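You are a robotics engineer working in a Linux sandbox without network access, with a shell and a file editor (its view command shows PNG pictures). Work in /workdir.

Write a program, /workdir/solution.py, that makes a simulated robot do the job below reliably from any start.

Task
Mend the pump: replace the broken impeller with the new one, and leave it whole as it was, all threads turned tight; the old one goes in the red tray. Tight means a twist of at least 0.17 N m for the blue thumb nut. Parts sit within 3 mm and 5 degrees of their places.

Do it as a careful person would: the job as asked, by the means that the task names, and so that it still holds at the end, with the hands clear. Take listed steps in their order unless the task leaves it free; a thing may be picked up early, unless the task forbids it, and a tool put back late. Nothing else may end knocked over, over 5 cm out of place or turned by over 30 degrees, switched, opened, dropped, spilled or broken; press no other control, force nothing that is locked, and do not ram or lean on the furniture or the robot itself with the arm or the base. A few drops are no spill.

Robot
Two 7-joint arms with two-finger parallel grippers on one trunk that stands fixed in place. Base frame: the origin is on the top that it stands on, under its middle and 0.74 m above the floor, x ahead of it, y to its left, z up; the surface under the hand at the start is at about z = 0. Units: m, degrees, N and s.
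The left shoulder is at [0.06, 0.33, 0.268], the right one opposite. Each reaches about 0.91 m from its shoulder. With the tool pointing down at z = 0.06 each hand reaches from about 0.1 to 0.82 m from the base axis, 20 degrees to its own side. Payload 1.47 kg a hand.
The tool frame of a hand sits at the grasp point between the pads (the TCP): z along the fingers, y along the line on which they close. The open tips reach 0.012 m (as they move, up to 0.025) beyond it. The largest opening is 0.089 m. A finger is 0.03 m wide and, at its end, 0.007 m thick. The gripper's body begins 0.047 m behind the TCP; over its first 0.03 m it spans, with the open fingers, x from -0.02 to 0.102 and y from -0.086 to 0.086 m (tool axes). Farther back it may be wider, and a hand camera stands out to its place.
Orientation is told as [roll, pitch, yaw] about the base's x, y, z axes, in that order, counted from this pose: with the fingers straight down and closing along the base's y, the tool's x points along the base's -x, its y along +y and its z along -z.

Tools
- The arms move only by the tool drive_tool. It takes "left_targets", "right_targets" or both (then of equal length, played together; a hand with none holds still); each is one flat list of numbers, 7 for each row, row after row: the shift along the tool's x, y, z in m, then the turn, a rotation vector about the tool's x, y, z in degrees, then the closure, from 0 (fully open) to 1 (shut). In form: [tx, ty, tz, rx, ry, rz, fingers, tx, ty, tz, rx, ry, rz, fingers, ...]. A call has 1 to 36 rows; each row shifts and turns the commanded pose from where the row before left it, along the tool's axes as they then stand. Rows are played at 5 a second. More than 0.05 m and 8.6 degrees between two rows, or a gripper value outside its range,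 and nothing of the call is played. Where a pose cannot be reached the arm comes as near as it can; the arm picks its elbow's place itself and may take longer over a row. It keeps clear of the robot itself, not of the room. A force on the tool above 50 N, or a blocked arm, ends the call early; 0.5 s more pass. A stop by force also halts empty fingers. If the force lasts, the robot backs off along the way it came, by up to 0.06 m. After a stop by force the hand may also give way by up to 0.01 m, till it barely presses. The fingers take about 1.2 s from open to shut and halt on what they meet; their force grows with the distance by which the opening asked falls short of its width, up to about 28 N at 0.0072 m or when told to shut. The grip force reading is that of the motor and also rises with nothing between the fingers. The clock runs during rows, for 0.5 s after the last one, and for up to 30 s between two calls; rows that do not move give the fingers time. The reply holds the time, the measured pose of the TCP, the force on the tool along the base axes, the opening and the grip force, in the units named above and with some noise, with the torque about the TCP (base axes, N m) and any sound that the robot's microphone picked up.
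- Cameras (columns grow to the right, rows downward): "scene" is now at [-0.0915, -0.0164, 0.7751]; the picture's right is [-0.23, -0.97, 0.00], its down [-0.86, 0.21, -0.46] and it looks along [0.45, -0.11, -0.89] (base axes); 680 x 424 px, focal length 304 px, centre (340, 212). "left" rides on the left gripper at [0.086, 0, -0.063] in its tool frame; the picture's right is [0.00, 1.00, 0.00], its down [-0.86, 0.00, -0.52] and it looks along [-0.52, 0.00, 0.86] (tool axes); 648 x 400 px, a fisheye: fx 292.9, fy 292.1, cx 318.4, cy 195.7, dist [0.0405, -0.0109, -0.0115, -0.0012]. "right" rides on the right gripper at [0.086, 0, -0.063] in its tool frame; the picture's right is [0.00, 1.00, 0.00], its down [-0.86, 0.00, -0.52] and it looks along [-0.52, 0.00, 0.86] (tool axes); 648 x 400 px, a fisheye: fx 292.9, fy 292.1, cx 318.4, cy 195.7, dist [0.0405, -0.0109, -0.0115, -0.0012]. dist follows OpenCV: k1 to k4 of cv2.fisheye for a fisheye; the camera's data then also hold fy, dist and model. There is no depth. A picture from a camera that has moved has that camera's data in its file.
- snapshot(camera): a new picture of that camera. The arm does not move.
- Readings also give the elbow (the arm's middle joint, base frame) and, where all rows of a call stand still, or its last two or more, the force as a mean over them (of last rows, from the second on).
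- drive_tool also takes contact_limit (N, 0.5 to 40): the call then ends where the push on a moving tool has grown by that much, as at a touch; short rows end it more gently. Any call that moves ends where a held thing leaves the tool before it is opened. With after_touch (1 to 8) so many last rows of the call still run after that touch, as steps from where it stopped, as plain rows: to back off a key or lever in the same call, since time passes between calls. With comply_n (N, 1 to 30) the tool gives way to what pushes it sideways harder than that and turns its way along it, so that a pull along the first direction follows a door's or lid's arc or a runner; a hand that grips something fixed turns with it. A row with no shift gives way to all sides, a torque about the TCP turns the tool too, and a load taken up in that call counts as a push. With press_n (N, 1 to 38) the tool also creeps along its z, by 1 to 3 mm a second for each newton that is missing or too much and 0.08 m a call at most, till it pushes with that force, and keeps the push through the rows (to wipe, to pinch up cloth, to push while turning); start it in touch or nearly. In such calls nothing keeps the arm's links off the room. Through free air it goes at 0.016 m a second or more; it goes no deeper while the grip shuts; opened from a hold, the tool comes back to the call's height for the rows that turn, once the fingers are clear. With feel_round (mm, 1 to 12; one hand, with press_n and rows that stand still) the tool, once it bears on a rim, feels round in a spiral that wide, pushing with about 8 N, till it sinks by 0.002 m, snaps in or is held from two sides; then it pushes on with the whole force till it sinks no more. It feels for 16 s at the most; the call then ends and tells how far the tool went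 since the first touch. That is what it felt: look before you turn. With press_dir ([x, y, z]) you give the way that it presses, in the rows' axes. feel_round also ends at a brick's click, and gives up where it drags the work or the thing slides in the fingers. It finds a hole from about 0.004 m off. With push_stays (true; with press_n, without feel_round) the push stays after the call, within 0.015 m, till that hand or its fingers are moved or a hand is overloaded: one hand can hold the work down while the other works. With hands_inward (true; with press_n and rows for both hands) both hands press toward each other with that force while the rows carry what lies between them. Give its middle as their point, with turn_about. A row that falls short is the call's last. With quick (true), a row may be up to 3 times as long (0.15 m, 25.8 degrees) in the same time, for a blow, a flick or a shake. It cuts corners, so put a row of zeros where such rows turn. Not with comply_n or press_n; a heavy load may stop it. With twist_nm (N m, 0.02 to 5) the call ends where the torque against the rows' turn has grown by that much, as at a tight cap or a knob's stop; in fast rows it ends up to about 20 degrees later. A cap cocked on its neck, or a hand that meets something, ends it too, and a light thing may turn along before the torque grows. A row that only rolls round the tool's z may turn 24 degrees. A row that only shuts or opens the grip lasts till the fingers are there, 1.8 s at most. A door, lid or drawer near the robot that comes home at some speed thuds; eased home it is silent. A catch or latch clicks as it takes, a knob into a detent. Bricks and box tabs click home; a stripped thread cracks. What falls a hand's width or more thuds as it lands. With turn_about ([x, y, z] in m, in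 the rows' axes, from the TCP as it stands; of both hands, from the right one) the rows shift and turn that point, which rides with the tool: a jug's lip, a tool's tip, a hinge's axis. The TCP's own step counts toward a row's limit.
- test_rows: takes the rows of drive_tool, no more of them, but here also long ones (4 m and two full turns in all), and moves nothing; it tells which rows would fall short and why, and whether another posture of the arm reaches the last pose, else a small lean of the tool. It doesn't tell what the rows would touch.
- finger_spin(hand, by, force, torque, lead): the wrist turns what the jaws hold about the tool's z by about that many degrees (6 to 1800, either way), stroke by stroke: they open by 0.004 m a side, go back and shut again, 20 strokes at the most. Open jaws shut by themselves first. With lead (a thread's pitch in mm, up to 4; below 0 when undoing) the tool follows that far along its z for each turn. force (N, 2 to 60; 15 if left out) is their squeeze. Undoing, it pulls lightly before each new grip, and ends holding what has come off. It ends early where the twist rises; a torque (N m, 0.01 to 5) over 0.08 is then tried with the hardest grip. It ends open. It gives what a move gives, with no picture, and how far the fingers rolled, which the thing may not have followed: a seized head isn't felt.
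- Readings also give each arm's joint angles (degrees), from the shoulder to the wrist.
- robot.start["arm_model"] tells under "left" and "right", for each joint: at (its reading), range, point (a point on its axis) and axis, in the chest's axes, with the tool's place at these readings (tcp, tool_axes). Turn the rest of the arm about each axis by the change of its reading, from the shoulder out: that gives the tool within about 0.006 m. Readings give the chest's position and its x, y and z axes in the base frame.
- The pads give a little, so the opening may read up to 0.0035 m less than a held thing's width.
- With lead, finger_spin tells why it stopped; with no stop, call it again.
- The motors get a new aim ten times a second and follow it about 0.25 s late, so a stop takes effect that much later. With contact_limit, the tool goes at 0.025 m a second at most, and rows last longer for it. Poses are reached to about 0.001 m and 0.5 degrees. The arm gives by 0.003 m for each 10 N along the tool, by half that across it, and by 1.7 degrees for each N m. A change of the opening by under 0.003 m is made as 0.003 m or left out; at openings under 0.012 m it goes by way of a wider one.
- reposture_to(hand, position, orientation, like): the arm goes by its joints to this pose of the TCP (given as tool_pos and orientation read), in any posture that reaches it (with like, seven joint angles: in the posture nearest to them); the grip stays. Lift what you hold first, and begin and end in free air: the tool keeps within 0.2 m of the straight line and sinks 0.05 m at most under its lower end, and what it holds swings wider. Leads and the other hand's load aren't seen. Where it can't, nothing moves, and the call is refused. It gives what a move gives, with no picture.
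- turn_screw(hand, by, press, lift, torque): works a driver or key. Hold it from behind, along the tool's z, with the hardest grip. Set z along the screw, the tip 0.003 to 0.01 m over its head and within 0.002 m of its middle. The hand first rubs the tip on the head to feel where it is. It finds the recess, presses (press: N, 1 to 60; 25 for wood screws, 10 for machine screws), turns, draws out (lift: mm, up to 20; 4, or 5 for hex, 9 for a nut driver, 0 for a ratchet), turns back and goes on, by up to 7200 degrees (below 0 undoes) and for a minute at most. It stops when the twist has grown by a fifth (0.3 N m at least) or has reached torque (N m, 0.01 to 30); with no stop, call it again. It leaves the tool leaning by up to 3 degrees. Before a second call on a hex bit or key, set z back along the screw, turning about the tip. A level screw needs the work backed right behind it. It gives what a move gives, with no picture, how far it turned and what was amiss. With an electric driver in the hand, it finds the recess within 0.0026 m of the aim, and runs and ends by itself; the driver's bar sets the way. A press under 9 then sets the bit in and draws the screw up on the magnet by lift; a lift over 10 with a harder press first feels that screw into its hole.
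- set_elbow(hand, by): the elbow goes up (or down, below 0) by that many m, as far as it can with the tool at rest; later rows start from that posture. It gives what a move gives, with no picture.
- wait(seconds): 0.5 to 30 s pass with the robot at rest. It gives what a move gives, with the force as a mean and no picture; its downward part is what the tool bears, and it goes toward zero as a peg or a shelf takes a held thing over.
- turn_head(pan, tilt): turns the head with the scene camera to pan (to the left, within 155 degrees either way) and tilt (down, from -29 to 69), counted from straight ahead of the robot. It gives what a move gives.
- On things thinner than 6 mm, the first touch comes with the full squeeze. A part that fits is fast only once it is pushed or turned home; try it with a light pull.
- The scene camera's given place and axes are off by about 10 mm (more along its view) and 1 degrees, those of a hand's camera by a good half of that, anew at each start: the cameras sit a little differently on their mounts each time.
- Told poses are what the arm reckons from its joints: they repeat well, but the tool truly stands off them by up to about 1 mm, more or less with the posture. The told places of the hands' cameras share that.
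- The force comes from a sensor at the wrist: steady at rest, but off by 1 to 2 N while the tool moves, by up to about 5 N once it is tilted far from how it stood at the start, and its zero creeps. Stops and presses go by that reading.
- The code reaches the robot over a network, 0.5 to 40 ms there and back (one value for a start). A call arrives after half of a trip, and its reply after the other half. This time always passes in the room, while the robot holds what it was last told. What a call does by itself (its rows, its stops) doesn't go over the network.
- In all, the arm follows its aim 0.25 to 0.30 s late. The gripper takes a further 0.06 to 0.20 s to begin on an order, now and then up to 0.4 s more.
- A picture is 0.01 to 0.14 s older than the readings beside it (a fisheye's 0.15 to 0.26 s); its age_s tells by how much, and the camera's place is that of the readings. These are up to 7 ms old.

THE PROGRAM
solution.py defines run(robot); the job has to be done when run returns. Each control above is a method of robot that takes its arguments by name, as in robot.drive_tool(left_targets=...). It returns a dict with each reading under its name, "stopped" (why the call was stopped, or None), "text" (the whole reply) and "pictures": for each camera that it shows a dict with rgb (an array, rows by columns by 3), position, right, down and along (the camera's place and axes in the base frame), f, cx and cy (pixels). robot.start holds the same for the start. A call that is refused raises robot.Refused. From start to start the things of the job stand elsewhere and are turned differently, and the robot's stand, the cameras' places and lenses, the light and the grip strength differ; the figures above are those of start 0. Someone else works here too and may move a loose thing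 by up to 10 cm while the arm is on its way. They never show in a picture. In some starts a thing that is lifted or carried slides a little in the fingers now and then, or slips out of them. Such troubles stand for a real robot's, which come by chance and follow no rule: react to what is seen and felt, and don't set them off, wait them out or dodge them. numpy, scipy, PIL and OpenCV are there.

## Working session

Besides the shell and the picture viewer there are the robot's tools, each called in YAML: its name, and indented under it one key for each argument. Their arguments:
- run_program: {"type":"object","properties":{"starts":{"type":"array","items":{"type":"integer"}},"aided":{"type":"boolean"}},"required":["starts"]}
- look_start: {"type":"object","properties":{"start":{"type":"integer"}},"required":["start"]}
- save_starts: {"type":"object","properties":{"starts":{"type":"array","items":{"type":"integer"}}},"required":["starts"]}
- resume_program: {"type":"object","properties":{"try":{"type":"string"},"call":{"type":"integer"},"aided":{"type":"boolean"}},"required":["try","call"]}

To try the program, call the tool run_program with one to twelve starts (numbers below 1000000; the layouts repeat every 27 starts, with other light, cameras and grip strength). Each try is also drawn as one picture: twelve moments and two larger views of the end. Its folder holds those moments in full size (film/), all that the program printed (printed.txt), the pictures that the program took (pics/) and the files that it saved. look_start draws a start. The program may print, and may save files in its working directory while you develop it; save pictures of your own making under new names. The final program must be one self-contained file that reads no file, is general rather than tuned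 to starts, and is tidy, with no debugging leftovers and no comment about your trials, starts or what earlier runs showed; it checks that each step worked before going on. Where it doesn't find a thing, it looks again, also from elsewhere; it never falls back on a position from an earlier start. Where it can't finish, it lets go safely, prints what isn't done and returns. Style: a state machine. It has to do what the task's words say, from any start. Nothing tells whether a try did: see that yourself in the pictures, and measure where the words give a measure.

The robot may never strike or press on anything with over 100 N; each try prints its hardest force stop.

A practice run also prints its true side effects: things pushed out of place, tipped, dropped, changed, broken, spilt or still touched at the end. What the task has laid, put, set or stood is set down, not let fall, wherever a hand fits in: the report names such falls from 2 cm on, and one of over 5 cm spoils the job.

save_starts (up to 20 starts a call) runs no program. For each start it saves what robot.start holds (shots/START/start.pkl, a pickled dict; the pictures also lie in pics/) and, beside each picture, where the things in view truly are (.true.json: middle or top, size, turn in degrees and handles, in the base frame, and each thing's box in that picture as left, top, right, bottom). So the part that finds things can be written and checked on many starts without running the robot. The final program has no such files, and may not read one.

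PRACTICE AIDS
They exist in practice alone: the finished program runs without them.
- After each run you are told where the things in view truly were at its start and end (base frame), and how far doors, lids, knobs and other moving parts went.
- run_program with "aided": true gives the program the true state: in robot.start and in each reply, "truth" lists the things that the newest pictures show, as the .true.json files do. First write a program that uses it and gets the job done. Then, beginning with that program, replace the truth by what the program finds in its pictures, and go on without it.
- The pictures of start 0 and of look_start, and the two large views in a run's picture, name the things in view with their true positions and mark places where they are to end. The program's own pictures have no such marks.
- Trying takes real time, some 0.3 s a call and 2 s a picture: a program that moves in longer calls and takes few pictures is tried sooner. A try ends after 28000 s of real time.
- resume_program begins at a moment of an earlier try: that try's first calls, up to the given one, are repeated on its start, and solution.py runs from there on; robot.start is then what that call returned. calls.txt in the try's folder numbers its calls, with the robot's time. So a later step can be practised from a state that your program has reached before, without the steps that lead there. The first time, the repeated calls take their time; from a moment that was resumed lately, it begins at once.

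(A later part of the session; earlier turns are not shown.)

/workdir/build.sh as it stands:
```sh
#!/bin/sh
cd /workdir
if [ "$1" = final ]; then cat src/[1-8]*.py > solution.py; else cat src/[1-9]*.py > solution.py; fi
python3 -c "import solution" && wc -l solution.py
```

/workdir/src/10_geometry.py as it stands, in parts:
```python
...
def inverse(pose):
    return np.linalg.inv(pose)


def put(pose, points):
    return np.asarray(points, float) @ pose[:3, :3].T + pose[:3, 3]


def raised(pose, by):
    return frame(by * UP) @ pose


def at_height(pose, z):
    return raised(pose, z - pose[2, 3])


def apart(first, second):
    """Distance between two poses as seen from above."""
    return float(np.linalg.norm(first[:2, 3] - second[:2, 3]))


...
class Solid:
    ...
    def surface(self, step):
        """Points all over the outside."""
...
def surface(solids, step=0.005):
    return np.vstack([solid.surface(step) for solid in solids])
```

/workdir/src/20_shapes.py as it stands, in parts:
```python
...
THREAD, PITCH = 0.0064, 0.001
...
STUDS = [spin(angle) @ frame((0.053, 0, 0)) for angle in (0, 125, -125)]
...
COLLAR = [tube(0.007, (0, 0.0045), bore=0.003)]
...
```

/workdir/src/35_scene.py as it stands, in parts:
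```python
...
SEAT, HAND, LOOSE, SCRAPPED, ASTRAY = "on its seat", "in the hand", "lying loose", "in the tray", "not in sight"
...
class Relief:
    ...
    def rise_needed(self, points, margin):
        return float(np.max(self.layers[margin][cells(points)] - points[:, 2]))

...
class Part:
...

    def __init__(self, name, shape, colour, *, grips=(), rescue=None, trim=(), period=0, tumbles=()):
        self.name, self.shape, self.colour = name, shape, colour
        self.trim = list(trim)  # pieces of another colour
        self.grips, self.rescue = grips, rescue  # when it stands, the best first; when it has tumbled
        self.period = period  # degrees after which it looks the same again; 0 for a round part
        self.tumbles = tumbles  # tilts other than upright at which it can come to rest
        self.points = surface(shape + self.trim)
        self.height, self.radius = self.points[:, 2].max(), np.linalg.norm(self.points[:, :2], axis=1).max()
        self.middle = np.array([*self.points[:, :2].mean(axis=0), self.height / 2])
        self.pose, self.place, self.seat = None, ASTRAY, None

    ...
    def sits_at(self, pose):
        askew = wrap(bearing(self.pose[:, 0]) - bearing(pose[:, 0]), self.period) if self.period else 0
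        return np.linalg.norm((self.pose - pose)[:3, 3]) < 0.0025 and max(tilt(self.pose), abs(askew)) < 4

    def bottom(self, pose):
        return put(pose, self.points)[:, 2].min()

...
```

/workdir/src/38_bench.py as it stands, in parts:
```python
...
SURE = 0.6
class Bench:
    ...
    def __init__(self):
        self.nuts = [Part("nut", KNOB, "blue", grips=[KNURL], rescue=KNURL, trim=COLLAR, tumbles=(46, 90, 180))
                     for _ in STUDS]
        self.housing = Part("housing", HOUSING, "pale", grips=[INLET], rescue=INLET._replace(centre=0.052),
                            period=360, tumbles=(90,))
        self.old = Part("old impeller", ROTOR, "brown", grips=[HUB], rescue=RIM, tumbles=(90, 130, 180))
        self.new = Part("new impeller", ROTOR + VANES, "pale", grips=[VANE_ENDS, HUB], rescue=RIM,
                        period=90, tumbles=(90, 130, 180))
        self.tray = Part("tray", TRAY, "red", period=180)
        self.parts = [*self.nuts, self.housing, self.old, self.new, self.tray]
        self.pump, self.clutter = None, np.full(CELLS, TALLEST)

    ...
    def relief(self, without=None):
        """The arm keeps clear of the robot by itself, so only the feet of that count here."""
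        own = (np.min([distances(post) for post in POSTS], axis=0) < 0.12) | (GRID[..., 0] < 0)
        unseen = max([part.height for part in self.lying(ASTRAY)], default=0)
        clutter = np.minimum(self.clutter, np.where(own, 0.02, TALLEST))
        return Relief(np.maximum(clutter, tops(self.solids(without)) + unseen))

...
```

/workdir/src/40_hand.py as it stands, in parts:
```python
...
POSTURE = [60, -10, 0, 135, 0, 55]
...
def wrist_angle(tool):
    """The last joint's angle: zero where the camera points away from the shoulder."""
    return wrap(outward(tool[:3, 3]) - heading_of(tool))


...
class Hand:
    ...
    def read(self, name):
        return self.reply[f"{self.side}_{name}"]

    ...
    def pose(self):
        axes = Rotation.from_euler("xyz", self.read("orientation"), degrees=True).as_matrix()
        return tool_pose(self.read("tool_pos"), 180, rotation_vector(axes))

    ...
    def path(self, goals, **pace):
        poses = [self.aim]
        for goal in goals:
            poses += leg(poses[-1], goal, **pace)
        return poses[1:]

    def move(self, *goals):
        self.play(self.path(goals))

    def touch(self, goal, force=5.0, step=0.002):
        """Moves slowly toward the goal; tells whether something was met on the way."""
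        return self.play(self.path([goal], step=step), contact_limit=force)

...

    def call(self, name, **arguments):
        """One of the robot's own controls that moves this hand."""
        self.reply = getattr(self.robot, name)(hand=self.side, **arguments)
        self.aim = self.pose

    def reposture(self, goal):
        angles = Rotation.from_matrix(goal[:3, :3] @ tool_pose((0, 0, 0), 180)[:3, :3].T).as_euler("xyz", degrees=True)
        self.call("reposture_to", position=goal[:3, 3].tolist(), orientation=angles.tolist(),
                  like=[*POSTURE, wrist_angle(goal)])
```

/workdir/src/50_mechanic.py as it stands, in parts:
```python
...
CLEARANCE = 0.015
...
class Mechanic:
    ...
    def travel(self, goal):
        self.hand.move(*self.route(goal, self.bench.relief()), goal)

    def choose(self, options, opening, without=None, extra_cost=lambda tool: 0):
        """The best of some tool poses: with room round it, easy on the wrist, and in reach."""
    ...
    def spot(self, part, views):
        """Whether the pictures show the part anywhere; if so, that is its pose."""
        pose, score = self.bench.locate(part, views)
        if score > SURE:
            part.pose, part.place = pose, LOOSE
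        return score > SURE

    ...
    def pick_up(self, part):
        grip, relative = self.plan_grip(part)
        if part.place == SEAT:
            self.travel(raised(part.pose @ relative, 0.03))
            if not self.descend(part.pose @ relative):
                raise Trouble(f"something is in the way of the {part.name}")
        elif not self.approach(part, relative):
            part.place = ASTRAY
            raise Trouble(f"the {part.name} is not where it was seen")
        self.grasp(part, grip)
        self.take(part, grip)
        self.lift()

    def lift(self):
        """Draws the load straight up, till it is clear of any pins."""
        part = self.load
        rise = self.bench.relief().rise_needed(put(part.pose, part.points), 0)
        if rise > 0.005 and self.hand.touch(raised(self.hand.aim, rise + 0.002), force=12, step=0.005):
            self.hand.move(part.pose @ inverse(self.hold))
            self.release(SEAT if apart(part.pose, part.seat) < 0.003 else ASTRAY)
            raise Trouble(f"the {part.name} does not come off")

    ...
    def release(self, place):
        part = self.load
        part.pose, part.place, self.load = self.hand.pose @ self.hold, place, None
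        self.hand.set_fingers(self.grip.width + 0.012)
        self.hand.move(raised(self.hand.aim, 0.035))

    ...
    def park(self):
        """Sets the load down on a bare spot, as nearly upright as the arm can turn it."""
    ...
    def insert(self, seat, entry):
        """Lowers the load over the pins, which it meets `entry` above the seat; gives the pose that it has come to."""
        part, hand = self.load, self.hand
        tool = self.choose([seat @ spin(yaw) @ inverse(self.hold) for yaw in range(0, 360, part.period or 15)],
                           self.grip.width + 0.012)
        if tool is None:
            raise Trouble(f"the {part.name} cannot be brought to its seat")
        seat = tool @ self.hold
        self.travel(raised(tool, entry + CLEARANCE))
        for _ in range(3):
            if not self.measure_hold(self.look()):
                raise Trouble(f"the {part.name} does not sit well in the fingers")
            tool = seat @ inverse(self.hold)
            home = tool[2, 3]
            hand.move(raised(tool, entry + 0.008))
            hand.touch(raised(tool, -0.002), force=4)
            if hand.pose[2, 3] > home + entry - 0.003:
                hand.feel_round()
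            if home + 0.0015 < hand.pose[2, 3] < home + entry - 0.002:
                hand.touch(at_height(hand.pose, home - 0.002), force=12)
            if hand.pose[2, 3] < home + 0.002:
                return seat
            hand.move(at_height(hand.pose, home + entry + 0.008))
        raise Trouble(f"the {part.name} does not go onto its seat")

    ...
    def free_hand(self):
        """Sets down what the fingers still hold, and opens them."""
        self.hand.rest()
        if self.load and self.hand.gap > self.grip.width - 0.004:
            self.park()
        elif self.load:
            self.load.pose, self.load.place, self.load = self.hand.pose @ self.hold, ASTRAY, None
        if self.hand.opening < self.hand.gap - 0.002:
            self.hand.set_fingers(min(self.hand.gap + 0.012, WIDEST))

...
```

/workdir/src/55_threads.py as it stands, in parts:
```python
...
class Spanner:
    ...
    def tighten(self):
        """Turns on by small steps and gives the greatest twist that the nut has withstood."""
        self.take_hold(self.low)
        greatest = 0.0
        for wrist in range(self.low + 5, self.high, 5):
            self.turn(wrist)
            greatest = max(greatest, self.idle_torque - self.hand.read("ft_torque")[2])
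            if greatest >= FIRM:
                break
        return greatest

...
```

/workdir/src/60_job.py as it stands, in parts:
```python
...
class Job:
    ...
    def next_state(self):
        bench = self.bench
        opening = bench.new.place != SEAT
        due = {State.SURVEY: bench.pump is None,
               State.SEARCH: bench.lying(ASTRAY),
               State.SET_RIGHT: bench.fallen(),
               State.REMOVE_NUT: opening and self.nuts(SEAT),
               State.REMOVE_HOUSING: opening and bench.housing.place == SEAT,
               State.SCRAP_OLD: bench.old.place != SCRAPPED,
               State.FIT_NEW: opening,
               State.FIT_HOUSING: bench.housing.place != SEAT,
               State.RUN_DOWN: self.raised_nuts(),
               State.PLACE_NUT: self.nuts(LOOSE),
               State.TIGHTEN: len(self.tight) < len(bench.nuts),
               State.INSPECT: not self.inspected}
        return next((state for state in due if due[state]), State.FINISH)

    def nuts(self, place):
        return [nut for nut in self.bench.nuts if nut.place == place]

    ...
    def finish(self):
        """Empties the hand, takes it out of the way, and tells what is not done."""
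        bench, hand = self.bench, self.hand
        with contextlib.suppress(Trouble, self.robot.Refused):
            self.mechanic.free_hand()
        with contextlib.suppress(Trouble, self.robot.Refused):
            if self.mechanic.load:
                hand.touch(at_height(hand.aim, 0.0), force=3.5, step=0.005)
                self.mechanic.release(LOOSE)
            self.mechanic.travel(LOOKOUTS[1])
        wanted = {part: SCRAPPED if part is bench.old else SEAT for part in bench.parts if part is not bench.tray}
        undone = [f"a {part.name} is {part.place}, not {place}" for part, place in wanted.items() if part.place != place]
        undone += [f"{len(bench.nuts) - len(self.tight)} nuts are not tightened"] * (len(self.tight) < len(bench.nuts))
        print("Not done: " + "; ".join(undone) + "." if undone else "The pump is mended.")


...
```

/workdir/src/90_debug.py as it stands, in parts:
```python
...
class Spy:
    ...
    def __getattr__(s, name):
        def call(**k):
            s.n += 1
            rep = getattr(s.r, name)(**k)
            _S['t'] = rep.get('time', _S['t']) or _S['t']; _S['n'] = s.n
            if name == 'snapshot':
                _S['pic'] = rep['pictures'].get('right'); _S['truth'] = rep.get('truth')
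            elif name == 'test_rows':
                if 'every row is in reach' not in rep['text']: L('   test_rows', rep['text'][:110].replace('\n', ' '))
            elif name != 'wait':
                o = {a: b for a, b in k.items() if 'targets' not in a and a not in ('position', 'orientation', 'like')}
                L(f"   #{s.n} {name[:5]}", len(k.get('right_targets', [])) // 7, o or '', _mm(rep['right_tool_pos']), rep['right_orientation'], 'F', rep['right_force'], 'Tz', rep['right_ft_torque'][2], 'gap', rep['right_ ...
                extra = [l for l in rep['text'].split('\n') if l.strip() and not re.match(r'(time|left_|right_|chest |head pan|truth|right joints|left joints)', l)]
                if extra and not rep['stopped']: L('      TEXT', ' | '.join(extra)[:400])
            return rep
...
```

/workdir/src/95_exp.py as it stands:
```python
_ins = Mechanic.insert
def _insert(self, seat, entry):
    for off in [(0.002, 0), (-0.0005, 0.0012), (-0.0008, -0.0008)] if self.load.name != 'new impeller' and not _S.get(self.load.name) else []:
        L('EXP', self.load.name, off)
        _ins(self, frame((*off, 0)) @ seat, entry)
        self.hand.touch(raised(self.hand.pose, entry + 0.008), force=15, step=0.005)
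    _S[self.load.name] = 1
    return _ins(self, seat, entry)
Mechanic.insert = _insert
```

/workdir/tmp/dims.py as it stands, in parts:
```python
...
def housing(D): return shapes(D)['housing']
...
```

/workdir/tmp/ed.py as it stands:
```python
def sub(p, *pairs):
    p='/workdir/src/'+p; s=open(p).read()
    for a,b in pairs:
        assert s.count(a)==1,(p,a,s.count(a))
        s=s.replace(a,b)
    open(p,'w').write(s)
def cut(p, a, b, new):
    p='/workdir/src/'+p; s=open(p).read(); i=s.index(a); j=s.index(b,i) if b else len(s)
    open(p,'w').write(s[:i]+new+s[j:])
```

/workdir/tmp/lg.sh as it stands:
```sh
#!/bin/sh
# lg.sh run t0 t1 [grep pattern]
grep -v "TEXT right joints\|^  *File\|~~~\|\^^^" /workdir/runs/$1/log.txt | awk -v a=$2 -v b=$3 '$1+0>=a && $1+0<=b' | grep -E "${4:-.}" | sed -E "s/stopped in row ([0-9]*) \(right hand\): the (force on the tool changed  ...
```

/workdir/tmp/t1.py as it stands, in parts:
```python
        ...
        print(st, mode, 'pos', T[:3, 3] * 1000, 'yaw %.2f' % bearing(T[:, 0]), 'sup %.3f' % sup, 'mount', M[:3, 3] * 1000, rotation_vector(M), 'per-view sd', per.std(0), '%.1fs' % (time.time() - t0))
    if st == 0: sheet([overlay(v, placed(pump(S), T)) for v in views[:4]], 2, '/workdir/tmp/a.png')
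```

```bash
cd /workdir && grep -E "\-> |!!|tighten|run_down" runs/023_start10/log.txt | cut -c1-150 | tail -50; cat runs/023_start10/printed.txt | tail -30
```

```text
 416.5 next_state -> FIT_HOUSING call 236
 520.6 next_state -> PLACE_NUT call 289
 551.7 !! place_nut: stopped in row 2 (right hand): the force on the tool passed its limit at 54 N (the readings are from after the
 554.3 !! recover: stopped in row 2 (right hand): the force on the tool passed its limit at 50 N (the readings are from after the
 556.7 !! recover: stopped in row 3 (right hand): the held thing left the tool; the commanded pose is now the measured one
 569.7 next_state -> SEARCH call 329
 579.1 next_state -> SET_RIGHT call 337
 610.0 !! set_right: the nut does not come off
 622.6 next_state -> RUN_DOWN call 365
 700.0 run_down True height 0.7 sweep -144 144
 701.8 next_state -> PLACE_NUT call 394
 747.9 !! place_nut: stopped in row 3 (right hand): the held thing left the tool; the commanded pose is now the measured one
 761.3 next_state -> SEARCH call 443
 769.5 next_state -> SET_RIGHT call 451
 797.9 !! set_right: the nut does not come off
 811.3 next_state -> RUN_DOWN call 479
 887.5 run_down True height 0.0 sweep -144 144
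 889.4 next_state -> PLACE_NUT call 508
 932.6 next_state -> RUN_DOWN call 533
1006.5 run_down True height 0.4 sweep -144 144
1008.3 next_state -> TIGHTEN call 562
1061.0 tighten twist 0.00
1062.9 !! tighten: the nut is not tight yet
1076.5 next_state -> TIGHTEN call 636
1129.4 tighten twist 0.00
1132.0 !! tighten: the nut is not tight yet
1145.0 next_state -> TIGHTEN call 710
1201.2 tighten twist 0.00
1203.1 !! tighten: the nut is not tight yet
1215.8 next_state -> TIGHTEN call 784
1269.7 tighten twist 0.00
1272.3 !! tighten: the nut is not tight yet
1286.0 next_state -> TIGHTEN call 858
1338.8 tighten twist 0.00
1340.7 !! tighten: the nut is not tight yet
resumed FIT_NEW 0.19
While putting a nut on its stud: stopped in row 2 (right hand): the force on the tool passed its limit at 54 N (the readings are from after the stop); the commanded pose is now the measured one
While recovering: stopped in row 2 (right hand): the force on the tool passed its limit at 50 N (the readings are from after the stop); the commanded pose is now the measured one
While recovering: stopped in row 3 (right hand): the held thing left the tool; the commanded pose is now the measured one
While standing a fallen part up: the nut does not come off
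While putting a nut on its stud: stopped in row 3 (right hand): the held thing left the tool; the commanded pose is now the measured one
While standing a fallen part up: the nut does not come off
While tightening a nut: the nut is not tight yet
While tightening a nut: the nut is not tight yet
While tightening a nut: the nut is not tight yet
While tightening a nut: the nut is not tight yet
While tightening a nut: the nut is not tight yet
Not done: 3 nuts are not tightened.
end 1344.9
```

```bash
cd /workdir && tmp/lg.sh 023_start10 995 1063 | awk 'NR<32 || NR%6==0' | cut -c1-160; echo; tmp/lg.sh 023_start10 735 750
```

```text
 995.5 #556 d1 [166.1,-19.9,132.4] [-0.1,0.0,34.9] F [-3.4,3.1,-0.8] Tz 0.01 gap 0.0248 J [0,0,-144] 
 995.5 TEXT stops so far: 2,the hardest at 54 N
 999.2 #557 d12 {t0.1} [166.3,-20.2,131.3] [-0.2,0.0,106.5] F [-0.6,3.4,-0.9] Tz 0.03 gap 0.0248 J [48,27,124] 
 999.2 TEXT stops so far: 2,the hardest at 54 N
1002.8 #558 d14 [166.7,-21.0,131.2] [-0.1,-0.1,34.9] F [-0.9,0.3,-0.6] Tz 0.0 gap 0.0337 J [0,0,-144] 
1002.8 TEXT stops so far: 2,the hardest at 54 N
1004.5 #559 d1 [166.2,-20.0,131.2] [0.0,-0.2,34.7] F [-3.3,3.0,-0.7] Tz 0.03 gap 0.0241 J [0,0,-143] 
1004.5 TEXT stops so far: 2,the hardest at 54 N
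1006.5 #560 d12 {t0.1} [166.4,-19.0,130.9] [0.0,0.1,-106.5] F [-0.4,1.1,-0.6] Tz -0.07 gap 0.0241 J [21,10,-10] STOP8 grew by the amount asked; the
1006.5 run_down True height 0.4 sweep -144 144
1007.6 #561 d1 [166.5,-19.0,131.0] [0.0,0.1,-106.5] F [-0.7,0.0,-0.6] Tz 0.01 gap 0.0405 J [21,10,-10] 
1007.6 TEXT stops so far: 2,the hardest at 54 N
1008.3 #562 d1 [166.4,-19.7,166.2] [0.0,0.2,-106.5] F [-1.0,0.6,-0.9] Tz 0.0 gap 0.0405 J [20,10,-11] 
1008.3 TEXT stops so far: 2,the hardest at 54 N
1008.3 next_state -> TIGHTEN call 562
1009.1 #564 d1 [166.5,-19.6,166.1] [0.0,0.1,-106.5] F [-1.1,0.0,-1.0] Tz 0.0 gap 0.0405 J [20,10,-11] 
1009.1 TEXT stops so far: 2,the hardest at 54 N
1013.3 #565 d18 [210.2,-102.8,163.5] [0.0,0.0,20.9] F [-0.8,0.1,-0.6] Tz -0.01 gap 0.0405 J [-13,-9,-137] 
1013.3 TEXT stops so far: 2,the hardest at 54 N
1015.2 #566 d7 {c5.0} [209.9,-102.9,132.7] [-0.1,0.0,20.8] F [-1.1,0.0,-0.6] Tz 0.02 gap 0.0405 J [-14,-10,-137] 
1015.2 TEXT stops so far: 2,the hardest at 54 N
1017.1 #567 d1 [209.9,-102.8,132.8] [0.0,0.0,20.7] F [-1.6,-0.6,0.3] Tz 0.0 gap 0.0248 J [-14,-10,-136] 
1017.1 TEXT stops so far: 2,the hardest at 54 N
1017.8 #568 d1 [209.9,-102.8,132.7] [0.0,0.0,15.9] F [-0.2,0.3,-0.9] Tz 0.08 gap 0.0248 J [-13,-9,-132] 
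1017.8 TEXT stops so far: 2,the hardest at 54 N
1018.6 #569 d1 [209.9,-102.8,132.7] [-0.1,0.0,11.0] F [-0.3,1.6,-0.9] Tz 0.1 gap 0.0248 J [-12,-8,-128] 
1018.6 TEXT stops so far: 2,the hardest at 54 N
1019.3 #570 d1 [209.9,-102.8,132.7] [-0.1,0.0,5.8] F [-0.1,2.0,-0.5] Tz 0.16 gap 0.0248 J [-10,-8,-123] 
1019.3 TEXT stops so far: 2,the hardest at 54 N
1020.1 #571 d1 [209.9,-102.8,132.7] [-0.1,0.0,1.2] F [-1.0,-0.7,-1.1] Tz 0.12 gap 0.0248 J [-9,-7,-119] 
1020.1 TEXT stops so far: 2,the hardest at 54 N
1022.3 #574 d1 [209.8,-102.8,132.7] [-0.1,0.0,-13.8] F [-1.0,-0.8,-0.3] Tz 0.13 gap 0.0248 J [-6,-4,-106] 
1024.5 #577 d1 [209.5,-102.7,132.7] [-0.1,0.0,-28.6] F [-1.2,0.5,-0.6] Tz 0.34 gap 0.0245 J [-3,-2,-93] 
1027.5 #580 d1 [209.8,-102.9,132.7] [-0.1,0.1,-43.8] F [-1.3,-0.3,-0.6] Tz 0.19 gap 0.0248 J [0,0,-80] 
1029.8 #583 d1 [209.6,-102.8,133.0] [0.0,-0.2,-59.0] F [-0.3,1.1,-0.7] Tz 0.09 gap 0.0245 J [3,2,-66] 
1032.0 #586 d1 [209.6,-102.5,133.2] [0.0,-0.2,-73.7] F [-0.9,0.3,-1.0] Tz 0.32 gap 0.0248 J [6,4,-53] 
1034.3 #589 d1 [209.8,-102.3,133.5] [0.0,-0.2,-88.9] F [-1.2,-0.1,-0.6] Tz 0.16 gap 0.0245 J [10,7,-40] 
1036.5 #592 d1 [209.9,-102.1,133.8] [0.0,-0.2,-103.6] F [-1.5,-0.2,-1.3] Tz 0.34 gap 0.0248 J [12,9,-27] 
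1039.5 #595 d1 [209.7,-102.9,133.6] [-0.1,-0.1,-118.7] F [-1.3,-0.2,-0.1] Tz 0.13 gap 0.0248 J [16,11,-14] 
1041.7 #598 d1 [209.8,-102.9,133.2] [0.0,-0.1,-133.8] F [-1.1,-0.7,-0.4] Tz 0.3 gap 0.0248 J [19,14,0] 
1044.0 #601 d1 [209.8,-102.8,133.1] [0.0,0.0,-148.9] F [-0.5,0.0,-0.7] Tz 0.2 gap 0.0248 J [22,16,13] 
1046.2 #604 d1 [209.9,-102.7,133.1] [0.0,0.0,-163.6] F [-0.9,-0.5,-0.6] Tz 0.34 gap 0.0248 J [25,18,26] 
1048.4 #607 d1 [209.9,-102.7,133.0] [0.0,0.0,-178.8] F [-1.3,-0.1,-0.6] Tz 0.19 gap 0.0248 J [27,20,40] 
1050.6 #610 d1 [210.1,-102.7,132.9] [0.0,0.0,166.5] F [-1.5,0.4,-0.8] Tz 0.37 gap 0.0248 J [30,22,53] 
1052.8 #613 d1 [210.0,-102.7,132.8] [0.0,-0.1,151.3] F [-1.3,0.3,-0.8] Tz 0.18 gap 0.0248 J [33,25,66] 
1055.1 #616 d1 [209.8,-102.5,132.8] [0.0,-0.1,136.7] F [-1.2,0.1,-0.7] Tz 0.39 gap 0.0248 J [36,27,79] 
1057.3 #619 d1 [210.0,-103.4,132.9] [0.1,0.0,121.0] F [-1.2,-0.4,-0.7] Tz 0.21 gap 0.0248 J [39,30,92] 
1059.5 #622 d1 [209.8,-103.1,132.8] [0.1,-0.1,106.5] F [-1.1,-0.1,-0.8] Tz 0.37 gap 0.0245 J [41,32,105] 
1061.0 tighten twist 0.00

 738.9 #423 d3 {'press_n': 10,'feel_round': 4,'press_dir': [-0.045278756434993704,-0.0009088207396294273,0.9989739777694732]} [251.9,-20.6,136.6] [-0.1,2.7,-144.7] F [-0.
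 738.9 insert ok
 740.0 #424 d3 {c15} [251.8,-20.6,137.3] [-0.1,2.8,-144.7] F [1.4,1.6,0.1] Tz 0.0 gap 0.0245 J [-21,-10,31] STOP3 as was asked; the commanded p
 740.0 EXP nut (-0.0008,-0.0008)
 740.0 choose [251.0,-21.4,137.7] w23 lean[1.4,-2.2]
 741.3 #426 d3 [250.7,-21.4,158.5] [0.1,2.5,-145.1] F [-0.6,0.6,-0.5] Tz 0.0 gap 0.0245 J [-20,-10,31] 
 741.3 TEXT stops so far: 2,the hardest at 54 N
 742.3 look 34 [250.2,-21.6,157.9] w23 lean[1.3,-2.0]
 742.3 measure_hold nut 0.86 [0.0,-0.1,24.3] tilt3.4 yaw165.0 err[-0.6,0.3,0.1] tt3 ty-124
 743.5 #429 d1 [250.0,-21.8,149.7] [0.2,5.8,-145.0] F [-1.1,1.1,-0.3] Tz -0.01 gap 0.0245 J [-18,-12,34] 
 743.5 TEXT stops so far: 2,the hardest at 54 N
 745.7 #430 d8 {c4} [250.6,-21.4,135.5] [0.1,5.8,-145.1] F [-0.2,0.9,-0.3] Tz 0.02 gap 0.0245 J [-19,-12,34] STOP8 as was asked; the commanded p
 745.7 insert ok
 746.9 #431 d3 {c15} [250.6,-21.4,135.3] [0.2,5.8,-145.1] F [-0.2,1.3,-0.7] Tz 0.0 gap 0.0245 J [-18,-12,34] STOP3 as was asked; the commanded p
 746.9 choose [251.3,-21.0,136.0] w23 lean[3.3,-4.8]
 747.9 #433 d3 [251.4,-20.9,162.1] [0.4,5.6,-145.1] F [-1.0,0.2,-0.5] Tz 0.0 gap 0.0167 J [-17,-12,33] STOP3 held thing left the tool; the 
 747.9 !! place_nut: STOP3 held thing left the tool; the 
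```

```bash
cd /workdir && for r in "1017 1061" "1085 1130"; do tmp/lg.sh 023_start10 $r "Tz" | sed -E 's/.*Tz ([-0-9.]+) gap 0.0([0-9]+).*/\1/' | tr '\n' ' '; echo; done; ls runs/023_start10; tail -5 runs/023_start10/calls.txt; tmp/lg.sh 023_start10 416 556 | grep -v TEXT | cut -c1-150 | head -90
```

```text
0.0 0.08 0.1 0.16 0.12 0.29 0.27 0.13 0.22 0.33 0.34 0.33 0.32 0.19 0.19 0.21 0.09 0.3 0.37 0.32 0.29 0.15 0.16 0.28 0.41 0.34 0.24 0.23 0.13 0.2 0.38 0.3 0.3 0.22 0.2 0.2 0.41 0.34 0.31 0.26 0.19 0.15 0.38 0.37 0.29 0.23 0.18 0.15 0.32 0.39 0.28 0.26 0.21 0.08 0.34 0.37 0.32 0.24 
0.09 0.43 0.35 0.18 0.21 0.11 0.31 0.44 0.32 0.28 0.25 0.17 0.28 0.36 0.32 0.23 0.17 0.16 0.19 0.32 0.29 0.31 0.11 0.17 0.21 0.42 0.35 0.27 0.27 0.17 0.14 0.38 0.05 0.31 0.25 0.22 0.15 0.29 0.38 0.2 0.24 0.13 0.07 0.26 0.38 0.33 0.28 0.21 0.13 0.3 0.41 0.36 0.26 0.22 0.12 0.26 0.2 0.29 
calls.txt
film
film.png
log.pkl
log.txt
pics
printed.txt
solution.py
states.pkl
920 1338.8 s drive_tool
921 1340.0 s drive_tool
922 1340.7 s drive_tool
923 1341.7 s wait
924 1344.9 s drive_tool
 416.5 look 4 [209.1,-50.4,143.4] w-27 lean[-16.7,0.2]
 416.5 recognise new impeller n1 0.89 [209.5,-49.2,74.4] yaw89.8 tilt0.0 err[-0.5,0.8,-0.1] tt0 ty90
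 416.5 next_state -> FIT_HOUSING call 236
 416.5 choose [351.2,-49.9,60.5] w-0 lean[0.0,-0.0]
 418.1 #238 d1 [209.1,-50.4,143.4] [0.0,-16.7,-90.7] F [0.0,0.5,-0.7] Tz 0.01 gap 0.05 J [-74,-49,20] 
 418.1 choose [351.2,-49.9,110.5] w-61 lean[0.0,-0.0]
 420.4 #240 d8 [351.4,-49.0,110.8] [0.0,0.0,-75.1] F [-0.1,0.3,-0.7] Tz 0.01 gap 0.05 J [-81,-70,-12] 
 421.4 look 5 [351.4,-49.1,111.1] w-61 lean[0.0,-0.0]
 421.4 recognise housing n1 0.78 [351.4,-49.7,0.3] yaw-165.5 tilt0.0 err[0.3,0.1,0.5] tt0 ty-166
 424.5 #243 d10 [351.6,-50.1,110.4] [0.1,-0.2,-135.4] F [0.0,0.1,-0.6] Tz 0.0 gap 0.05 J [-82,-66,46] 
 425.5 look 6 [351.6,-50.0,110.5] w-1 lean[-0.1,0.0]
 425.5 recognise housing n2 0.78 [351.4,-49.8,0.2] yaw-165.6 tilt0.0 err[0.3,-0.1,0.4] tt0 ty-166
 427.1 #246 d1 [351.6,-50.0,110.5] [0.1,-0.1,-135.3] F [0.0,0.1,-0.7] Tz 0.01 gap 0.05 J [-82,-66,46] 
 429.6 #247 d10 {c5.0} [351.8,-49.2,61.0] [0.1,-0.1,-135.7] F [0.0,0.4,-0.5] Tz 0.02 gap 0.05 J [-91,-72,48] 
 430.6 look 7 [351.8,-49.4,61.0] w-0 lean[-0.2,-0.1]
 430.6 recognise housing n1 0.76 [351.5,-49.9,0.3] yaw-165.6 tilt0.0 err[0.4,-0.2,0.5] tt0 ty-166
 433.1 #250 d1 [351.8,-49.4,61.0] [0.2,-0.1,-135.7] F [0.2,0.3,-0.4] Tz 0.0 gap 0.0323 J [-91,-72,48] 
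 433.1 take housing [-0.5,-0.2,60.8]
 433.1 EXP housing (0.002,0)
 433.1 choose [211.5,-49.5,134.8] w-58 lean[0.0,-0.2]
 436.5 #252 d14 [211.0,-50.0,192.8] [0.3,-0.1,-60.2] F [-0.1,-0.2,-1.6] Tz 0.01 gap 0.0323 J [-60,-56,-8] 
 437.5 look 8 [211.3,-50.0,192.8] w-58 lean[0.1,-0.3]
 437.5 measure_hold housing 0.77 [-0.5,-0.1,60.6] tilt0.2 yaw-150.2 err[-0.3,0.6,0.4] tt0 ty-90
 439.0 #255 d1 [211.5,-49.5,185.7] [0.3,-0.1,-60.3] F [0.1,0.2,-1.1] Tz 0.02 gap 0.0323 J [-61,-57,-8] 
 440.9 #256 d27 {c4} [210.5,-49.6,177.7] [0.3,-0.1,-60.3] F [-0.3,0.3,-1.1] Tz 0.01 gap 0.0323 J [-62,-58,-8] STOP7 as was asked; the commanded p
 461.2 #257 d3 {'press_n': 10,'feel_round': 4,'press_dir': [-0.0001334549915806452,-0.001718117548124327,0.9999985151298256]} [209.2,-48.8,133.0] [0.2
 461.2 insert ok
 463.9 #258 d11 {c15} [207.8,-47.6,180.2] [-0.1,-0.4,-64.2] F [-0.1,0.0,-1.0] Tz 0.01 gap 0.0316 J [-61,-54,-6] 
 463.9 EXP housing (-0.0005,0.0012)
 463.9 choose [209.0,-48.3,134.6] w-58 lean[0.1,-0.1]
 465.1 #260 d3 [207.6,-46.9,189.1] [-0.1,0.4,-59.8] F [-0.3,0.1,-1.3] Tz 0.01 gap 0.0316 J [-60,-54,-10] 
 466.1 look 9 [207.6,-46.9,189.2] w-58 lean[0.3,0.2]
 466.1 measure_hold housing 0.52 [-1.8,0.3,60.7] tilt1.9 yaw-154.7 err[-0.5,0.7,-1.4] tt0 ty-84
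 467.5 #263 d1 [209.6,-48.4,184.1] [-0.7,2.4,-64.2] F [-0.4,0.3,-0.9] Tz 0.0 gap 0.0316 J [-61,-54,-7] 
 469.2 #264 d27 {c4} [209.2,-48.3,177.2] [-0.7,2.3,-64.2] F [-0.5,0.1,-0.4] Tz 0.0 gap 0.0313 J [-62,-55,-8] STOP6 as was asked; the commanded p
 478.4 #265 d3 {'press_n': 10,'feel_round': 4,'press_dir': [-0.03771518257032153,0.011122634121976826,0.9992266269540039]} [215.4,-55.2,176.5] [-0.3,2
 479.1 #266 d1 [213.0,-57.1,181.9] [-0.6,2.1,-63.9] F [-0.2,0.1,-1.3] Tz 0.0 gap 0.0313 J [-60,-53,-10] 
 480.1 look 10 [213.2,-56.9,182.0] w-55 lean[1.6,1.5]
 480.1 measure_hold housing 0.58 [-2.3,0.5,59.9] tilt1.1 yaw-156.1 err[-0.5,1.2,-0.7] tt0 ty-87
 481.5 #269 d1 [209.1,-49.7,184.1] [-1.5,2.9,-66.2] F [-0.1,-0.2,-1.4] Tz 0.01 gap 0.0313 J [-61,-52,-8] 
 483.2 #270 d27 {c4} [208.8,-49.1,177.3] [-1.2,3.0,-66.2] F [-0.7,0.5,-0.5] Tz 0.01 gap 0.0313 J [-62,-53,-7] STOP6 as was asked; the commanded p
 492.3 #271 d3 {'press_n': 10,'feel_round': 4,'press_dir': [-0.05273811729976342,0.022159069145108345,0.9983624926039132]} [211.0,-50.2,131.8] [-0.6,2
 492.3 insert ok
 495.0 #272 d11 {c15} [210.8,-50.0,183.1] [-0.5,2.9,-66.9] F [-0.3,0.0,-1.6] Tz 0.0 gap 0.0313 J [-60,-51,-8] 
 495.0 EXP housing (-0.0008,-0.0008)
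 495.0 choose [210.1,-51.2,133.9] w-52 lean[2.3,2.4]
 496.2 #274 d3 [209.7,-50.9,192.8] [-1.2,2.9,-66.4] F [-0.2,0.0,-1.0] Tz 0.01 gap 0.0313 J [-59,-50,-9] 
 497.2 look 11 [209.7,-50.9,192.7] w-52 lean[2.2,2.3]
 497.2 measure_hold housing 0.66 [-2.7,0.6,58.1] tilt0.2 yaw-157.2 err[-0.1,0.1,-0.3] tt1 ty-89
 498.7 #277 d1 [209.8,-50.7,183.4] [-1.2,2.8,-66.9] F [-0.2,0.2,-1.3] Tz 0.01 gap 0.0313 J [-60,-51,-8] 
 505.0 #278 d27 {c4} [210.1,-50.6,132.4] [-1.0,2.9,-66.9] F [-0.4,0.4,0.4] Tz -0.01 gap 0.0313 J [-69,-58,-7] STOP27 as was asked; the commanded p
 505.0 insert ok
 507.8 #279 d11 {c15} [210.1,-50.6,183.5] [-1.2,2.9,-66.9] F [-0.5,0.1,-1.1] Tz -0.01 gap 0.0313 J [-60,-51,-8] 
 507.8 choose [210.6,-50.0,132.2] w-51 lean[2.3,2.4]
 508.9 #281 d3 [210.3,-49.9,190.8] [-1.2,2.9,-67.0] F [-0.3,0.1,-1.1] Tz 0.0 gap 0.0313 J [-59,-50,-9] 
 509.9 look 12 [210.3,-49.9,190.7] w-51 lean[2.2,2.2]
 509.9 measure_hold housing 0.77 [-2.7,0.4,57.7] tilt0.5 yaw-157.2 err[-0.3,0.1,0.1] tt1 ty-90
 511.4 #284 d1 [210.2,-50.6,183.4] [-0.8,3.2,-67.4] F [-0.1,0.0,-0.9] Tz 0.01 gap 0.0313 J [-60,-51,-8] 
 517.6 #285 d27 {c4} [210.5,-49.3,132.0] [-0.7,3.1,-67.4] F [-0.4,0.1,-0.1] Tz 0.0 gap 0.0313 J [-68,-58,-7] STOP27 as was asked; the commanded p
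 517.6 insert ok
 518.8 #286 d1 [209.8,-50.2,132.0] [-0.7,3.1,-67.4] F [-0.3,0.0,-0.5] Tz -0.01 gap 0.0456 J [-68,-58,-7] 
 519.6 #287 d1 [210.1,-49.9,167.1] [-0.6,3.1,-67.4] F [-0.3,-0.2,-0.7] Tz -0.01 gap 0.0456 J [-62,-53,-8] 
 519.6 release lying loose
 520.6 look 13 [210.1,-49.9,167.0] w-51 lean[2.6,1.8]
 520.6 recognise housing n1 0.89 [209.8,-49.6,74.3] yaw-90.2 tilt0.0 err[-0.2,1.4,0.5] tt0 ty-90
 520.6 next_state -> PLACE_NUT call 289
 520.6 choose [268.7,-187.7,27.3] w-50 lean[0.0,-0.0]
 522.6 #291 d1 [210.1,-49.9,166.9] [-0.7,3.1,-67.4] F [-0.1,-0.1,-0.8] Tz 0.0 gap 0.0405 J [-62,-53,-8] 
 522.6 choose [268.7,-187.7,77.3] w34 lean[0.0,-0.0]
 526.6 #293 d17 [268.7,-187.9,77.6] [-0.1,0.0,-180.0] F [-0.4,0.3,-0.3] Tz 0.01 gap 0.0405 J [-65,-57,75] 
 527.6 look 14 [268.8,-187.8,77.6] w34 lean[0.2,-0.1]
 527.6 recognise nut n1 0.87 [268.7,-187.6,0.1] yaw144.0 tilt0.0 err[-0.3,0.4,-0.4] tt0 ty-72
 531.0 #296 d13 [268.7,-187.5,77.2] [-0.3,0.0,-95.9] F [-0.2,0.4,-0.7] Tz 0.0 gap 0.0405 J [-71,-66,-3] 
 532.0 look 15 [268.7,-187.7,77.1] w-50 lean[0.0,0.3]
 532.0 recognise nut n2 0.86 [268.9,-187.6,0.3] yaw144.0 tilt0.0 err[-0.1,0.4,-0.2] tt0 ty-72
 533.1 #299 d1 [268.7,-187.5,77.2] [0.2,-0.2,-95.9] F [-0.2,0.1,-0.5] Tz 0.0 gap 0.0405 J [-71,-66,-2] 
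 535.7 #300 d10 {c5.0} [269.4,-187.3,27.3] [0.2,-0.2,-96.0] F [-0.2,0.0,-0.7] Tz 0.02 gap 0.0405 J [-85,-78,1] 
 536.7 look 16 [269.2,-187.1,27.5] w-50 lean[-0.2,-0.2]
 536.7 recognise nut n1 0.75 [269.1,-187.2,0.6] yaw119.0 tilt0.0 err[0.1,0.8,0.1] tt0 ty-72
 538.8 #303 d1 [269.2,-187.2,27.5] [0.2,-0.2,-95.9] F [-0.3,-0.1,-0.5] Tz 0.0 gap 0.0248 J [-85,-78,1] 
 538.8 take nut [-0.3,-0.0,27.2]
 538.8 EXP nut (0.002,0)
 538.8 choose [211.6,-102.5,139.0] w-49 lean[-0.1,-0.2]
 541.3 #305 d9 [211.8,-102.4,160.0] [0.2,-0.2,-75.0] F [-0.1,0.3,-0.9] Tz 0.01 gap 0.0248 J [-54,-48,-7] 
 542.3 look 17 [211.9,-102.7,159.8] w-49 lean[-0.2,-0.3]
 542.3 measure_hold nut 0.90 [-0.3,-0.1,26.9] tilt0.7 yaw-59.8 err[0.0,-0.1,0.4] tt0 ty-51
 543.3 #308 d1 [211.7,-102.7,152.2] [0.1,0.4,-75.0] F [-0.5,0.1,-1.0] Tz 0.0 gap 0.0248 J [-56,-49,-8] 
 545.0 #309 d8 {c4} [211.5,-102.5,145.3] [0.1,0.4,-75.0] F [-0.3,0.3,-0.3] Tz 0.0 gap 0.0248 J [-57,-50,-7] STOP6 as was asked; the commanded p
 549.7 #310 d3 {'press_n': 10,'feel_round': 4,'press_dir': [-0.006912169050656077,-0.0041742214624711435,0.9999673983656653]} [209.9,-103.3,138.7] [0.
 549.7 insert ok
```

```bash
cd /workdir && mv src/95_exp.py tmp/95_exp_insert.py && cat > tmp/e1.py <<'EOF'
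import sys; sys.path.insert(0,'/workdir/tmp')
from ed import *
sub('55_threads.py', ('self.idle_torque - self.hand.read("ft_torque")[2]', 'self.hand.read("ft_torque")[2] - self.idle_torque'))
sub('35_scene.py',
 ('trim=(), period=0, tumbles=()):', 'trim=(), period=0, tumbles=(), thread=0.0):'),
 ('''        self.points = surface(shape + self.trim)
''', '''        self.thread = thread  # how far above its seat it can be screwed
        self.points = surface(shape + self.trim)
'''),
 ('''    def bottom(self, pose):''', '''    def seen_at(self, pose):
        self.pose, self.place = pose, LOOSE
        if self.seat is not None:
            seat = raised(self.seat, np.clip(pose[2, 3] - self.seat[2, 3], 0, self.thread))
            if self.sits_at(seat):
                self.pose, self.place = seat, SEAT

    def bottom(self, pose):'''))
sub('38_bench.py',
 ('''trim=COLLAR, tumbles=(46, 90, 180))
                     for _ in STUDS]''', '''trim=COLLAR, tumbles=(46, 90, 180),
                          thread=THREAD) for _ in STUDS]'''))
sub('40_hand.py',
 ('''    def reposture(self, goal):''', '''    def raise_elbow(self):
        """Left to itself, the elbow sinks sideways over time."""
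        if abs(self.read("joint angles")[2]) > 40:
            self.reply = self.robot.set_elbow(hand=self.side, by=0.3)

    def reposture(self, goal):'''),
 ('''    def call(self, name, **arguments):
        """One of the robot's own controls that moves this hand."""
        self.reply = getattr(self.robot, name)(hand=self.side, **arguments)
        self.aim = self.pose

''', ''),
 ('''        self.call("reposture_to", position=goal[:3, 3].tolist(), orientation=angles.tolist(),
                  like=[*POSTURE, wrist_angle(goal)])''', '''        self.reply = self.robot.reposture_to(hand=self.side, position=goal[:3, 3].tolist(), orientation=angles.tolist(),
                                             like=[*POSTURE, wrist_angle(goal)])
        self.aim = self.pose'''))
sub('50_mechanic.py',
 ('''self.bench.relief()), goal)
''', '''self.bench.relief()), goal)
        self.hand.raise_elbow()
'''),
 ('''            part.pose, part.place = pose, LOOSE
        return score > SURE''', '''            part.seen_at(pose)
        return score > SURE'''),
 ('''        part = self.load
        rise = self.bench.relief().rise_needed(put(part.pose, part.points), 0)
        if rise > 0.005 and self.hand.touch(raised(self.hand.aim, rise + 0.002), force=12, step=0.005):
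            self.hand.move(part.pose @ inverse(self.hold))
            self.release(SEAT if apart(part.pose, part.seat) < 0.003 else ASTRAY)
''', '''        part, start = self.load, self.hand.aim
        rise = self.bench.relief().rise_needed(put(start @ self.hold, part.points), 0) + 0.002
        if rise > 0.004 and self.hand.touch(raised(start, rise), force=12, step=0.004):
            self.hand.move(start)
            self.release(ASTRAY)
'''),
 ('''            hand.move(at_height(hand.pose, home + entry + 0.008))
        raise''', '''            self.lift()
            hand.move(at_height(hand.aim, home + entry + CLEARANCE))
        raise'''),
 ('''        if self.load and self.hand.gap > self.grip.width - 0.004:
            self.park()''', '''        if self.load and self.hand.gap > self.grip.width - 0.004:
            self.lift()
            self.park()'''))
sub('60_job.py',
 ('State.REMOVE_NUT: opening and self.nuts(SEAT),', 'State.REMOVE_NUT: (opening or bench.housing.place != SEAT) and self.nuts(SEAT),'),
 ('''undone = [f"a {part.name} is {part.place}, not {place}" for part, place in wanted.items() if part.place != place]
        undone += [f"{len(bench.nuts) - len(self.tight)} nuts are not tightened"] * (len(self.tight) < len(bench.nuts))''',
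  '''undone = [f"{part.name} {part.place}, not {place}" for part, place in wanted.items() if part.place != place]
        undone += ["nut not tightened" for nut in bench.nuts if nut not in self.tight]'''))
sub('90_debug.py', ("right joints|left joints)", "right joints|left joints|stops so far)"))
EOF
python3 tmp/e1.py && ./build.sh
```

```text
1591 solution.py
```

```bash
cd /workdir && cat > tmp/e1.py <<'EOF'
import sys; sys.path.insert(0,'/workdir/tmp')
from ed import *
sub('50_mechanic.py',
 ('''        rise = self.bench.relief().rise_needed(put(start @ self.hold, part.points), 0) + 0.002
        if rise > 0.004 and self.hand.touch(raised(start, rise), force=12, step=0.004):''',
 '''        rise = max(self.bench.relief().rise_needed(put(start @ self.hold, part.points), 0) + 0.002, 0.008)
        if self.hand.touch(raised(start, rise), force=12, step=0.004):'''))
EOF
python3 tmp/e1.py && ./build.sh && cat > tmp/sm.sh <<'EOF'
#!/bin/sh
# sm.sh NNN : short summary of all runs with that number
for d in /workdir/runs/$1_start*; do
  echo "== $(basename $d) $(tail -2 $d/printed.txt | tr '\n' ' ' | cut -c1-150)"
  grep -E '!!|Traceback' $d/log.txt | sed -E 's/stopped in row [0-9]+ \(right hand\): //; s/; the comm.*//' | cut -c1-110
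  echo "   $(grep -E 'tighten twist|run_down (True|False)' $d/log.txt | sed -E 's/^ *[0-9.]+ //; s/tighten twist/T/; s/run_down True height/h/; s/ sweep -144 144//' | tr '\n' ' ')"
done
EOF
chmod +x tmp/sm.sh
```

```text
1591 solution.py
```

run_program:
  starts: [3,21,5,8]
  aided: true

```text
start 3: the program ran to its end; ended at 865 s after 485 calls; force stops 1, the hardest at 50 N; side effects: none; picture: runs/024_start3/film.png
truly, at the start (base frame, m): new impeller middle [0.261, -0.184, 0.012], turned -11.0 degrees; pump housing middle [0.147, -0.062, 0.103], turned -45.0 degrees; blue thumb nut middle [0.186, -0.101, 0.113], turned -45.0 degrees; blue thumb nut middle [0.158, -0.011, 0.113], turned -45.0 degrees; blue thumb nut middle [0.096, -0.073, 0.113], turned -45.0 degrees; broken impeller middle [0.148, -0.064, 0.086], turned -45.0 degrees; red tray inside top [0.36, -0.446, 0.004], turned -58.0 degrees; pump leaflet middle [0.487, -0.081, 0.133], turned -56.0 degrees; red tray middle [0.36, -0.446, 0.013], turned -58.0 degrees
truly, at the end (base frame, m): new impeller middle [0.149, -0.063, 0.086], turned 45.0 degrees; pump housing middle [0.147, -0.062, 0.103], turned -45.0 degrees; blue thumb nut middle [0.186, -0.101, 0.113], turned -18.0 degrees; blue thumb nut middle [0.158, -0.011, 0.113], turned -51.0 degrees; blue thumb nut middle [0.096, -0.073, 0.113], turned -102.0 degrees; broken impeller middle [0.36, -0.447, 0.016], turned -102.0 degrees; red tray inside top [0.36, -0.446, 0.004], turned -58.0 degrees; pump leaflet middle [0.487, -0.081, 0.133], turned -56.0 degrees
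While taking a nut off: stopped in row 2 (right hand): the force on the tool passed its limit at 50 N (the readings are from after the stop); the commanded pose is now the measured one
The pump is mended.
end 865.0

start 21: the program ran to its end; ended at 751 s after 449 calls; force stops 0; side effects: none; picture: runs/024_start21/film.png
truly, at the start (base frame, m): new impeller middle [0.116, -0.073, 0.012], turned -103.0 degrees; pump housing middle [0.21, -0.047, 0.103], turned -90.0 degrees; blue thumb nut middle [0.21, -0.103, 0.113], turned -90.0 degrees; blue thumb nut middle [0.253, -0.02, 0.113], turned -90.0 degrees; blue thumb nut middle [0.167, -0.02, 0.113], turned -90.0 degrees; red tray inside top [0.177, -0.367, 0.004], turned 82.0 degrees; pump leaflet middle [0.484, -0.17, 0.133], turned -100.0 degrees; red tray middle [0.177, -0.367, 0.013], turned 82.0 degrees
truly, at the end (base frame, m): new impeller middle [0.116, -0.073, 0.012], turned -103.0 degrees; pump housing middle [0.288, 0.151, 0.029], turned -94.0 degrees; blue thumb nut middle [0.267, -0.187, 0.008], turned -71.0 degrees; blue thumb nut middle [0.322, 0.048, 0.008], turned -89.0 degrees; blue thumb nut middle [0.188, 0.098, 0.008], turned -45.0 degrees; broken impeller middle [0.174, -0.367, 0.016], turned 148.0 degrees; red tray inside top [0.177, -0.367, 0.004], turned 82.0 degrees; pump leaflet middle [0.484, -0.17, 0.133], turned -100.0 degrees
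While fitting the new impeller: the new impeller is not where it was seen
While fitting the new impeller: the new impeller is not where it was seen
While fitting the new impeller: the new impeller is not where it was seen
While fitting the new impeller: the new impeller is not where it was seen
While fitting the new impeller: the new impeller is not where it was seen
While fitting the new impeller: the new impeller is not where it was seen
While fitting the new impeller: the new impeller is not where it was seen
While fitting the new impeller: the new impeller is not where it was seen
While fitting the new impeller: the new impeller is not where it was seen
While fitting the new impeller: the new impeller is not where it was seen
Not done: nut lying loose, not on its seat; nut lying loose, not on its seat; nut lying loose, not on its seat; housing lying loose, not on its seat; new impeller lying loose, not on its seat; nut not tightened; nut not tightened; nut not tightened.
end 750.6

start 5: the program ran to its end; ended at 830 s after 468 calls; force stops 0; side effects: none; picture: runs/024_start5/film.png
truly, at the start (base frame, m): new impeller middle [0.235, -0.218, 0.012], turned 46.0 degrees; pump housing middle [0.147, -0.062, 0.103], turned -45.0 degrees; blue thumb nut middle [0.186, -0.101, 0.113], turned -45.0 degrees; blue thumb nut middle [0.158, -0.011, 0.113], turned -45.0 degrees; blue thumb nut middle [0.096, -0.073, 0.113], turned -45.0 degrees; broken impeller middle [0.148, -0.064, 0.086], turned -45.0 degrees; red tray inside top [0.297, -0.398, 0.004], turned 170.0 degrees; pump leaflet middle [0.503, -0.088, 0.133], turned -43.0 degrees; red tray middle [0.297, -0.398, 0.013], turned 170.0 degrees
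truly, at the end (base frame, m): new impeller middle [0.149, -0.063, 0.086], turned 46.0 degrees; pump housing middle [0.147, -0.062, 0.103], turned -46.0 degrees; blue thumb nut middle [0.186, -0.101, 0.113], turned 5.0 degrees; blue thumb nut middle [0.158, -0.011, 0.113], turned -36.0 degrees; blue thumb nut middle [0.096, -0.073, 0.113], turned -1.0 degrees; broken impeller middle [0.298, -0.397, 0.016], turned -155.0 degrees; red tray inside top [0.297, -0.398, 0.004], turned 170.0 degrees; pump leaflet middle [0.503, -0.088, 0.133], turned -43.0 degrees; red tray middle [0.297, -0.398, 0.013], turned 170.0 degrees
The pump is mended.
end 830.1

start 8: the program ran to its end; ended at 846 s after 469 calls; force stops 0; side effects: none; picture: runs/024_start8/film.png
truly, at the start (base frame, m): new impeller middle [0.241, -0.35, 0.012], turned 31.0 degrees; pump housing middle [0.147, -0.062, 0.103], turned -45.0 degrees; blue thumb nut middle [0.186, -0.101, 0.113], turned -45.0 degrees; blue thumb nut middle [0.158, -0.011, 0.113], turned -45.0 degrees; blue thumb nut middle [0.096, -0.073, 0.113], turned -45.0 degrees; broken impeller middle [0.148, -0.064, 0.086], turned -45.0 degrees; red tray inside top [0.35, -0.441, 0.004], turned 139.0 degrees; pump leaflet middle [0.504, -0.019, 0.133], turned -27.0 degrees; red tray middle [0.35, -0.441, 0.013], turned 139.0 degrees
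truly, at the end (base frame, m): new impeller middle [0.148, -0.063, 0.086], turned 134.0 degrees; pump housing middle [0.147, -0.062, 0.103], turned -45.0 degrees; blue thumb nut middle [0.186, -0.101, 0.113], turned 27.0 degrees; blue thumb nut middle [0.158, -0.011, 0.113], turned -24.0 degrees; blue thumb nut middle [0.096, -0.073, 0.113], turned 19.0 degrees; broken impeller middle [0.352, -0.441, 0.016], turned -121.0 degrees; red tray inside top [0.35, -0.441, 0.004], turned 139.0 degrees; pump leaflet middle [0.504, -0.019, 0.133], turned -27.0 degrees
The pump is mended.
end 846.0
```

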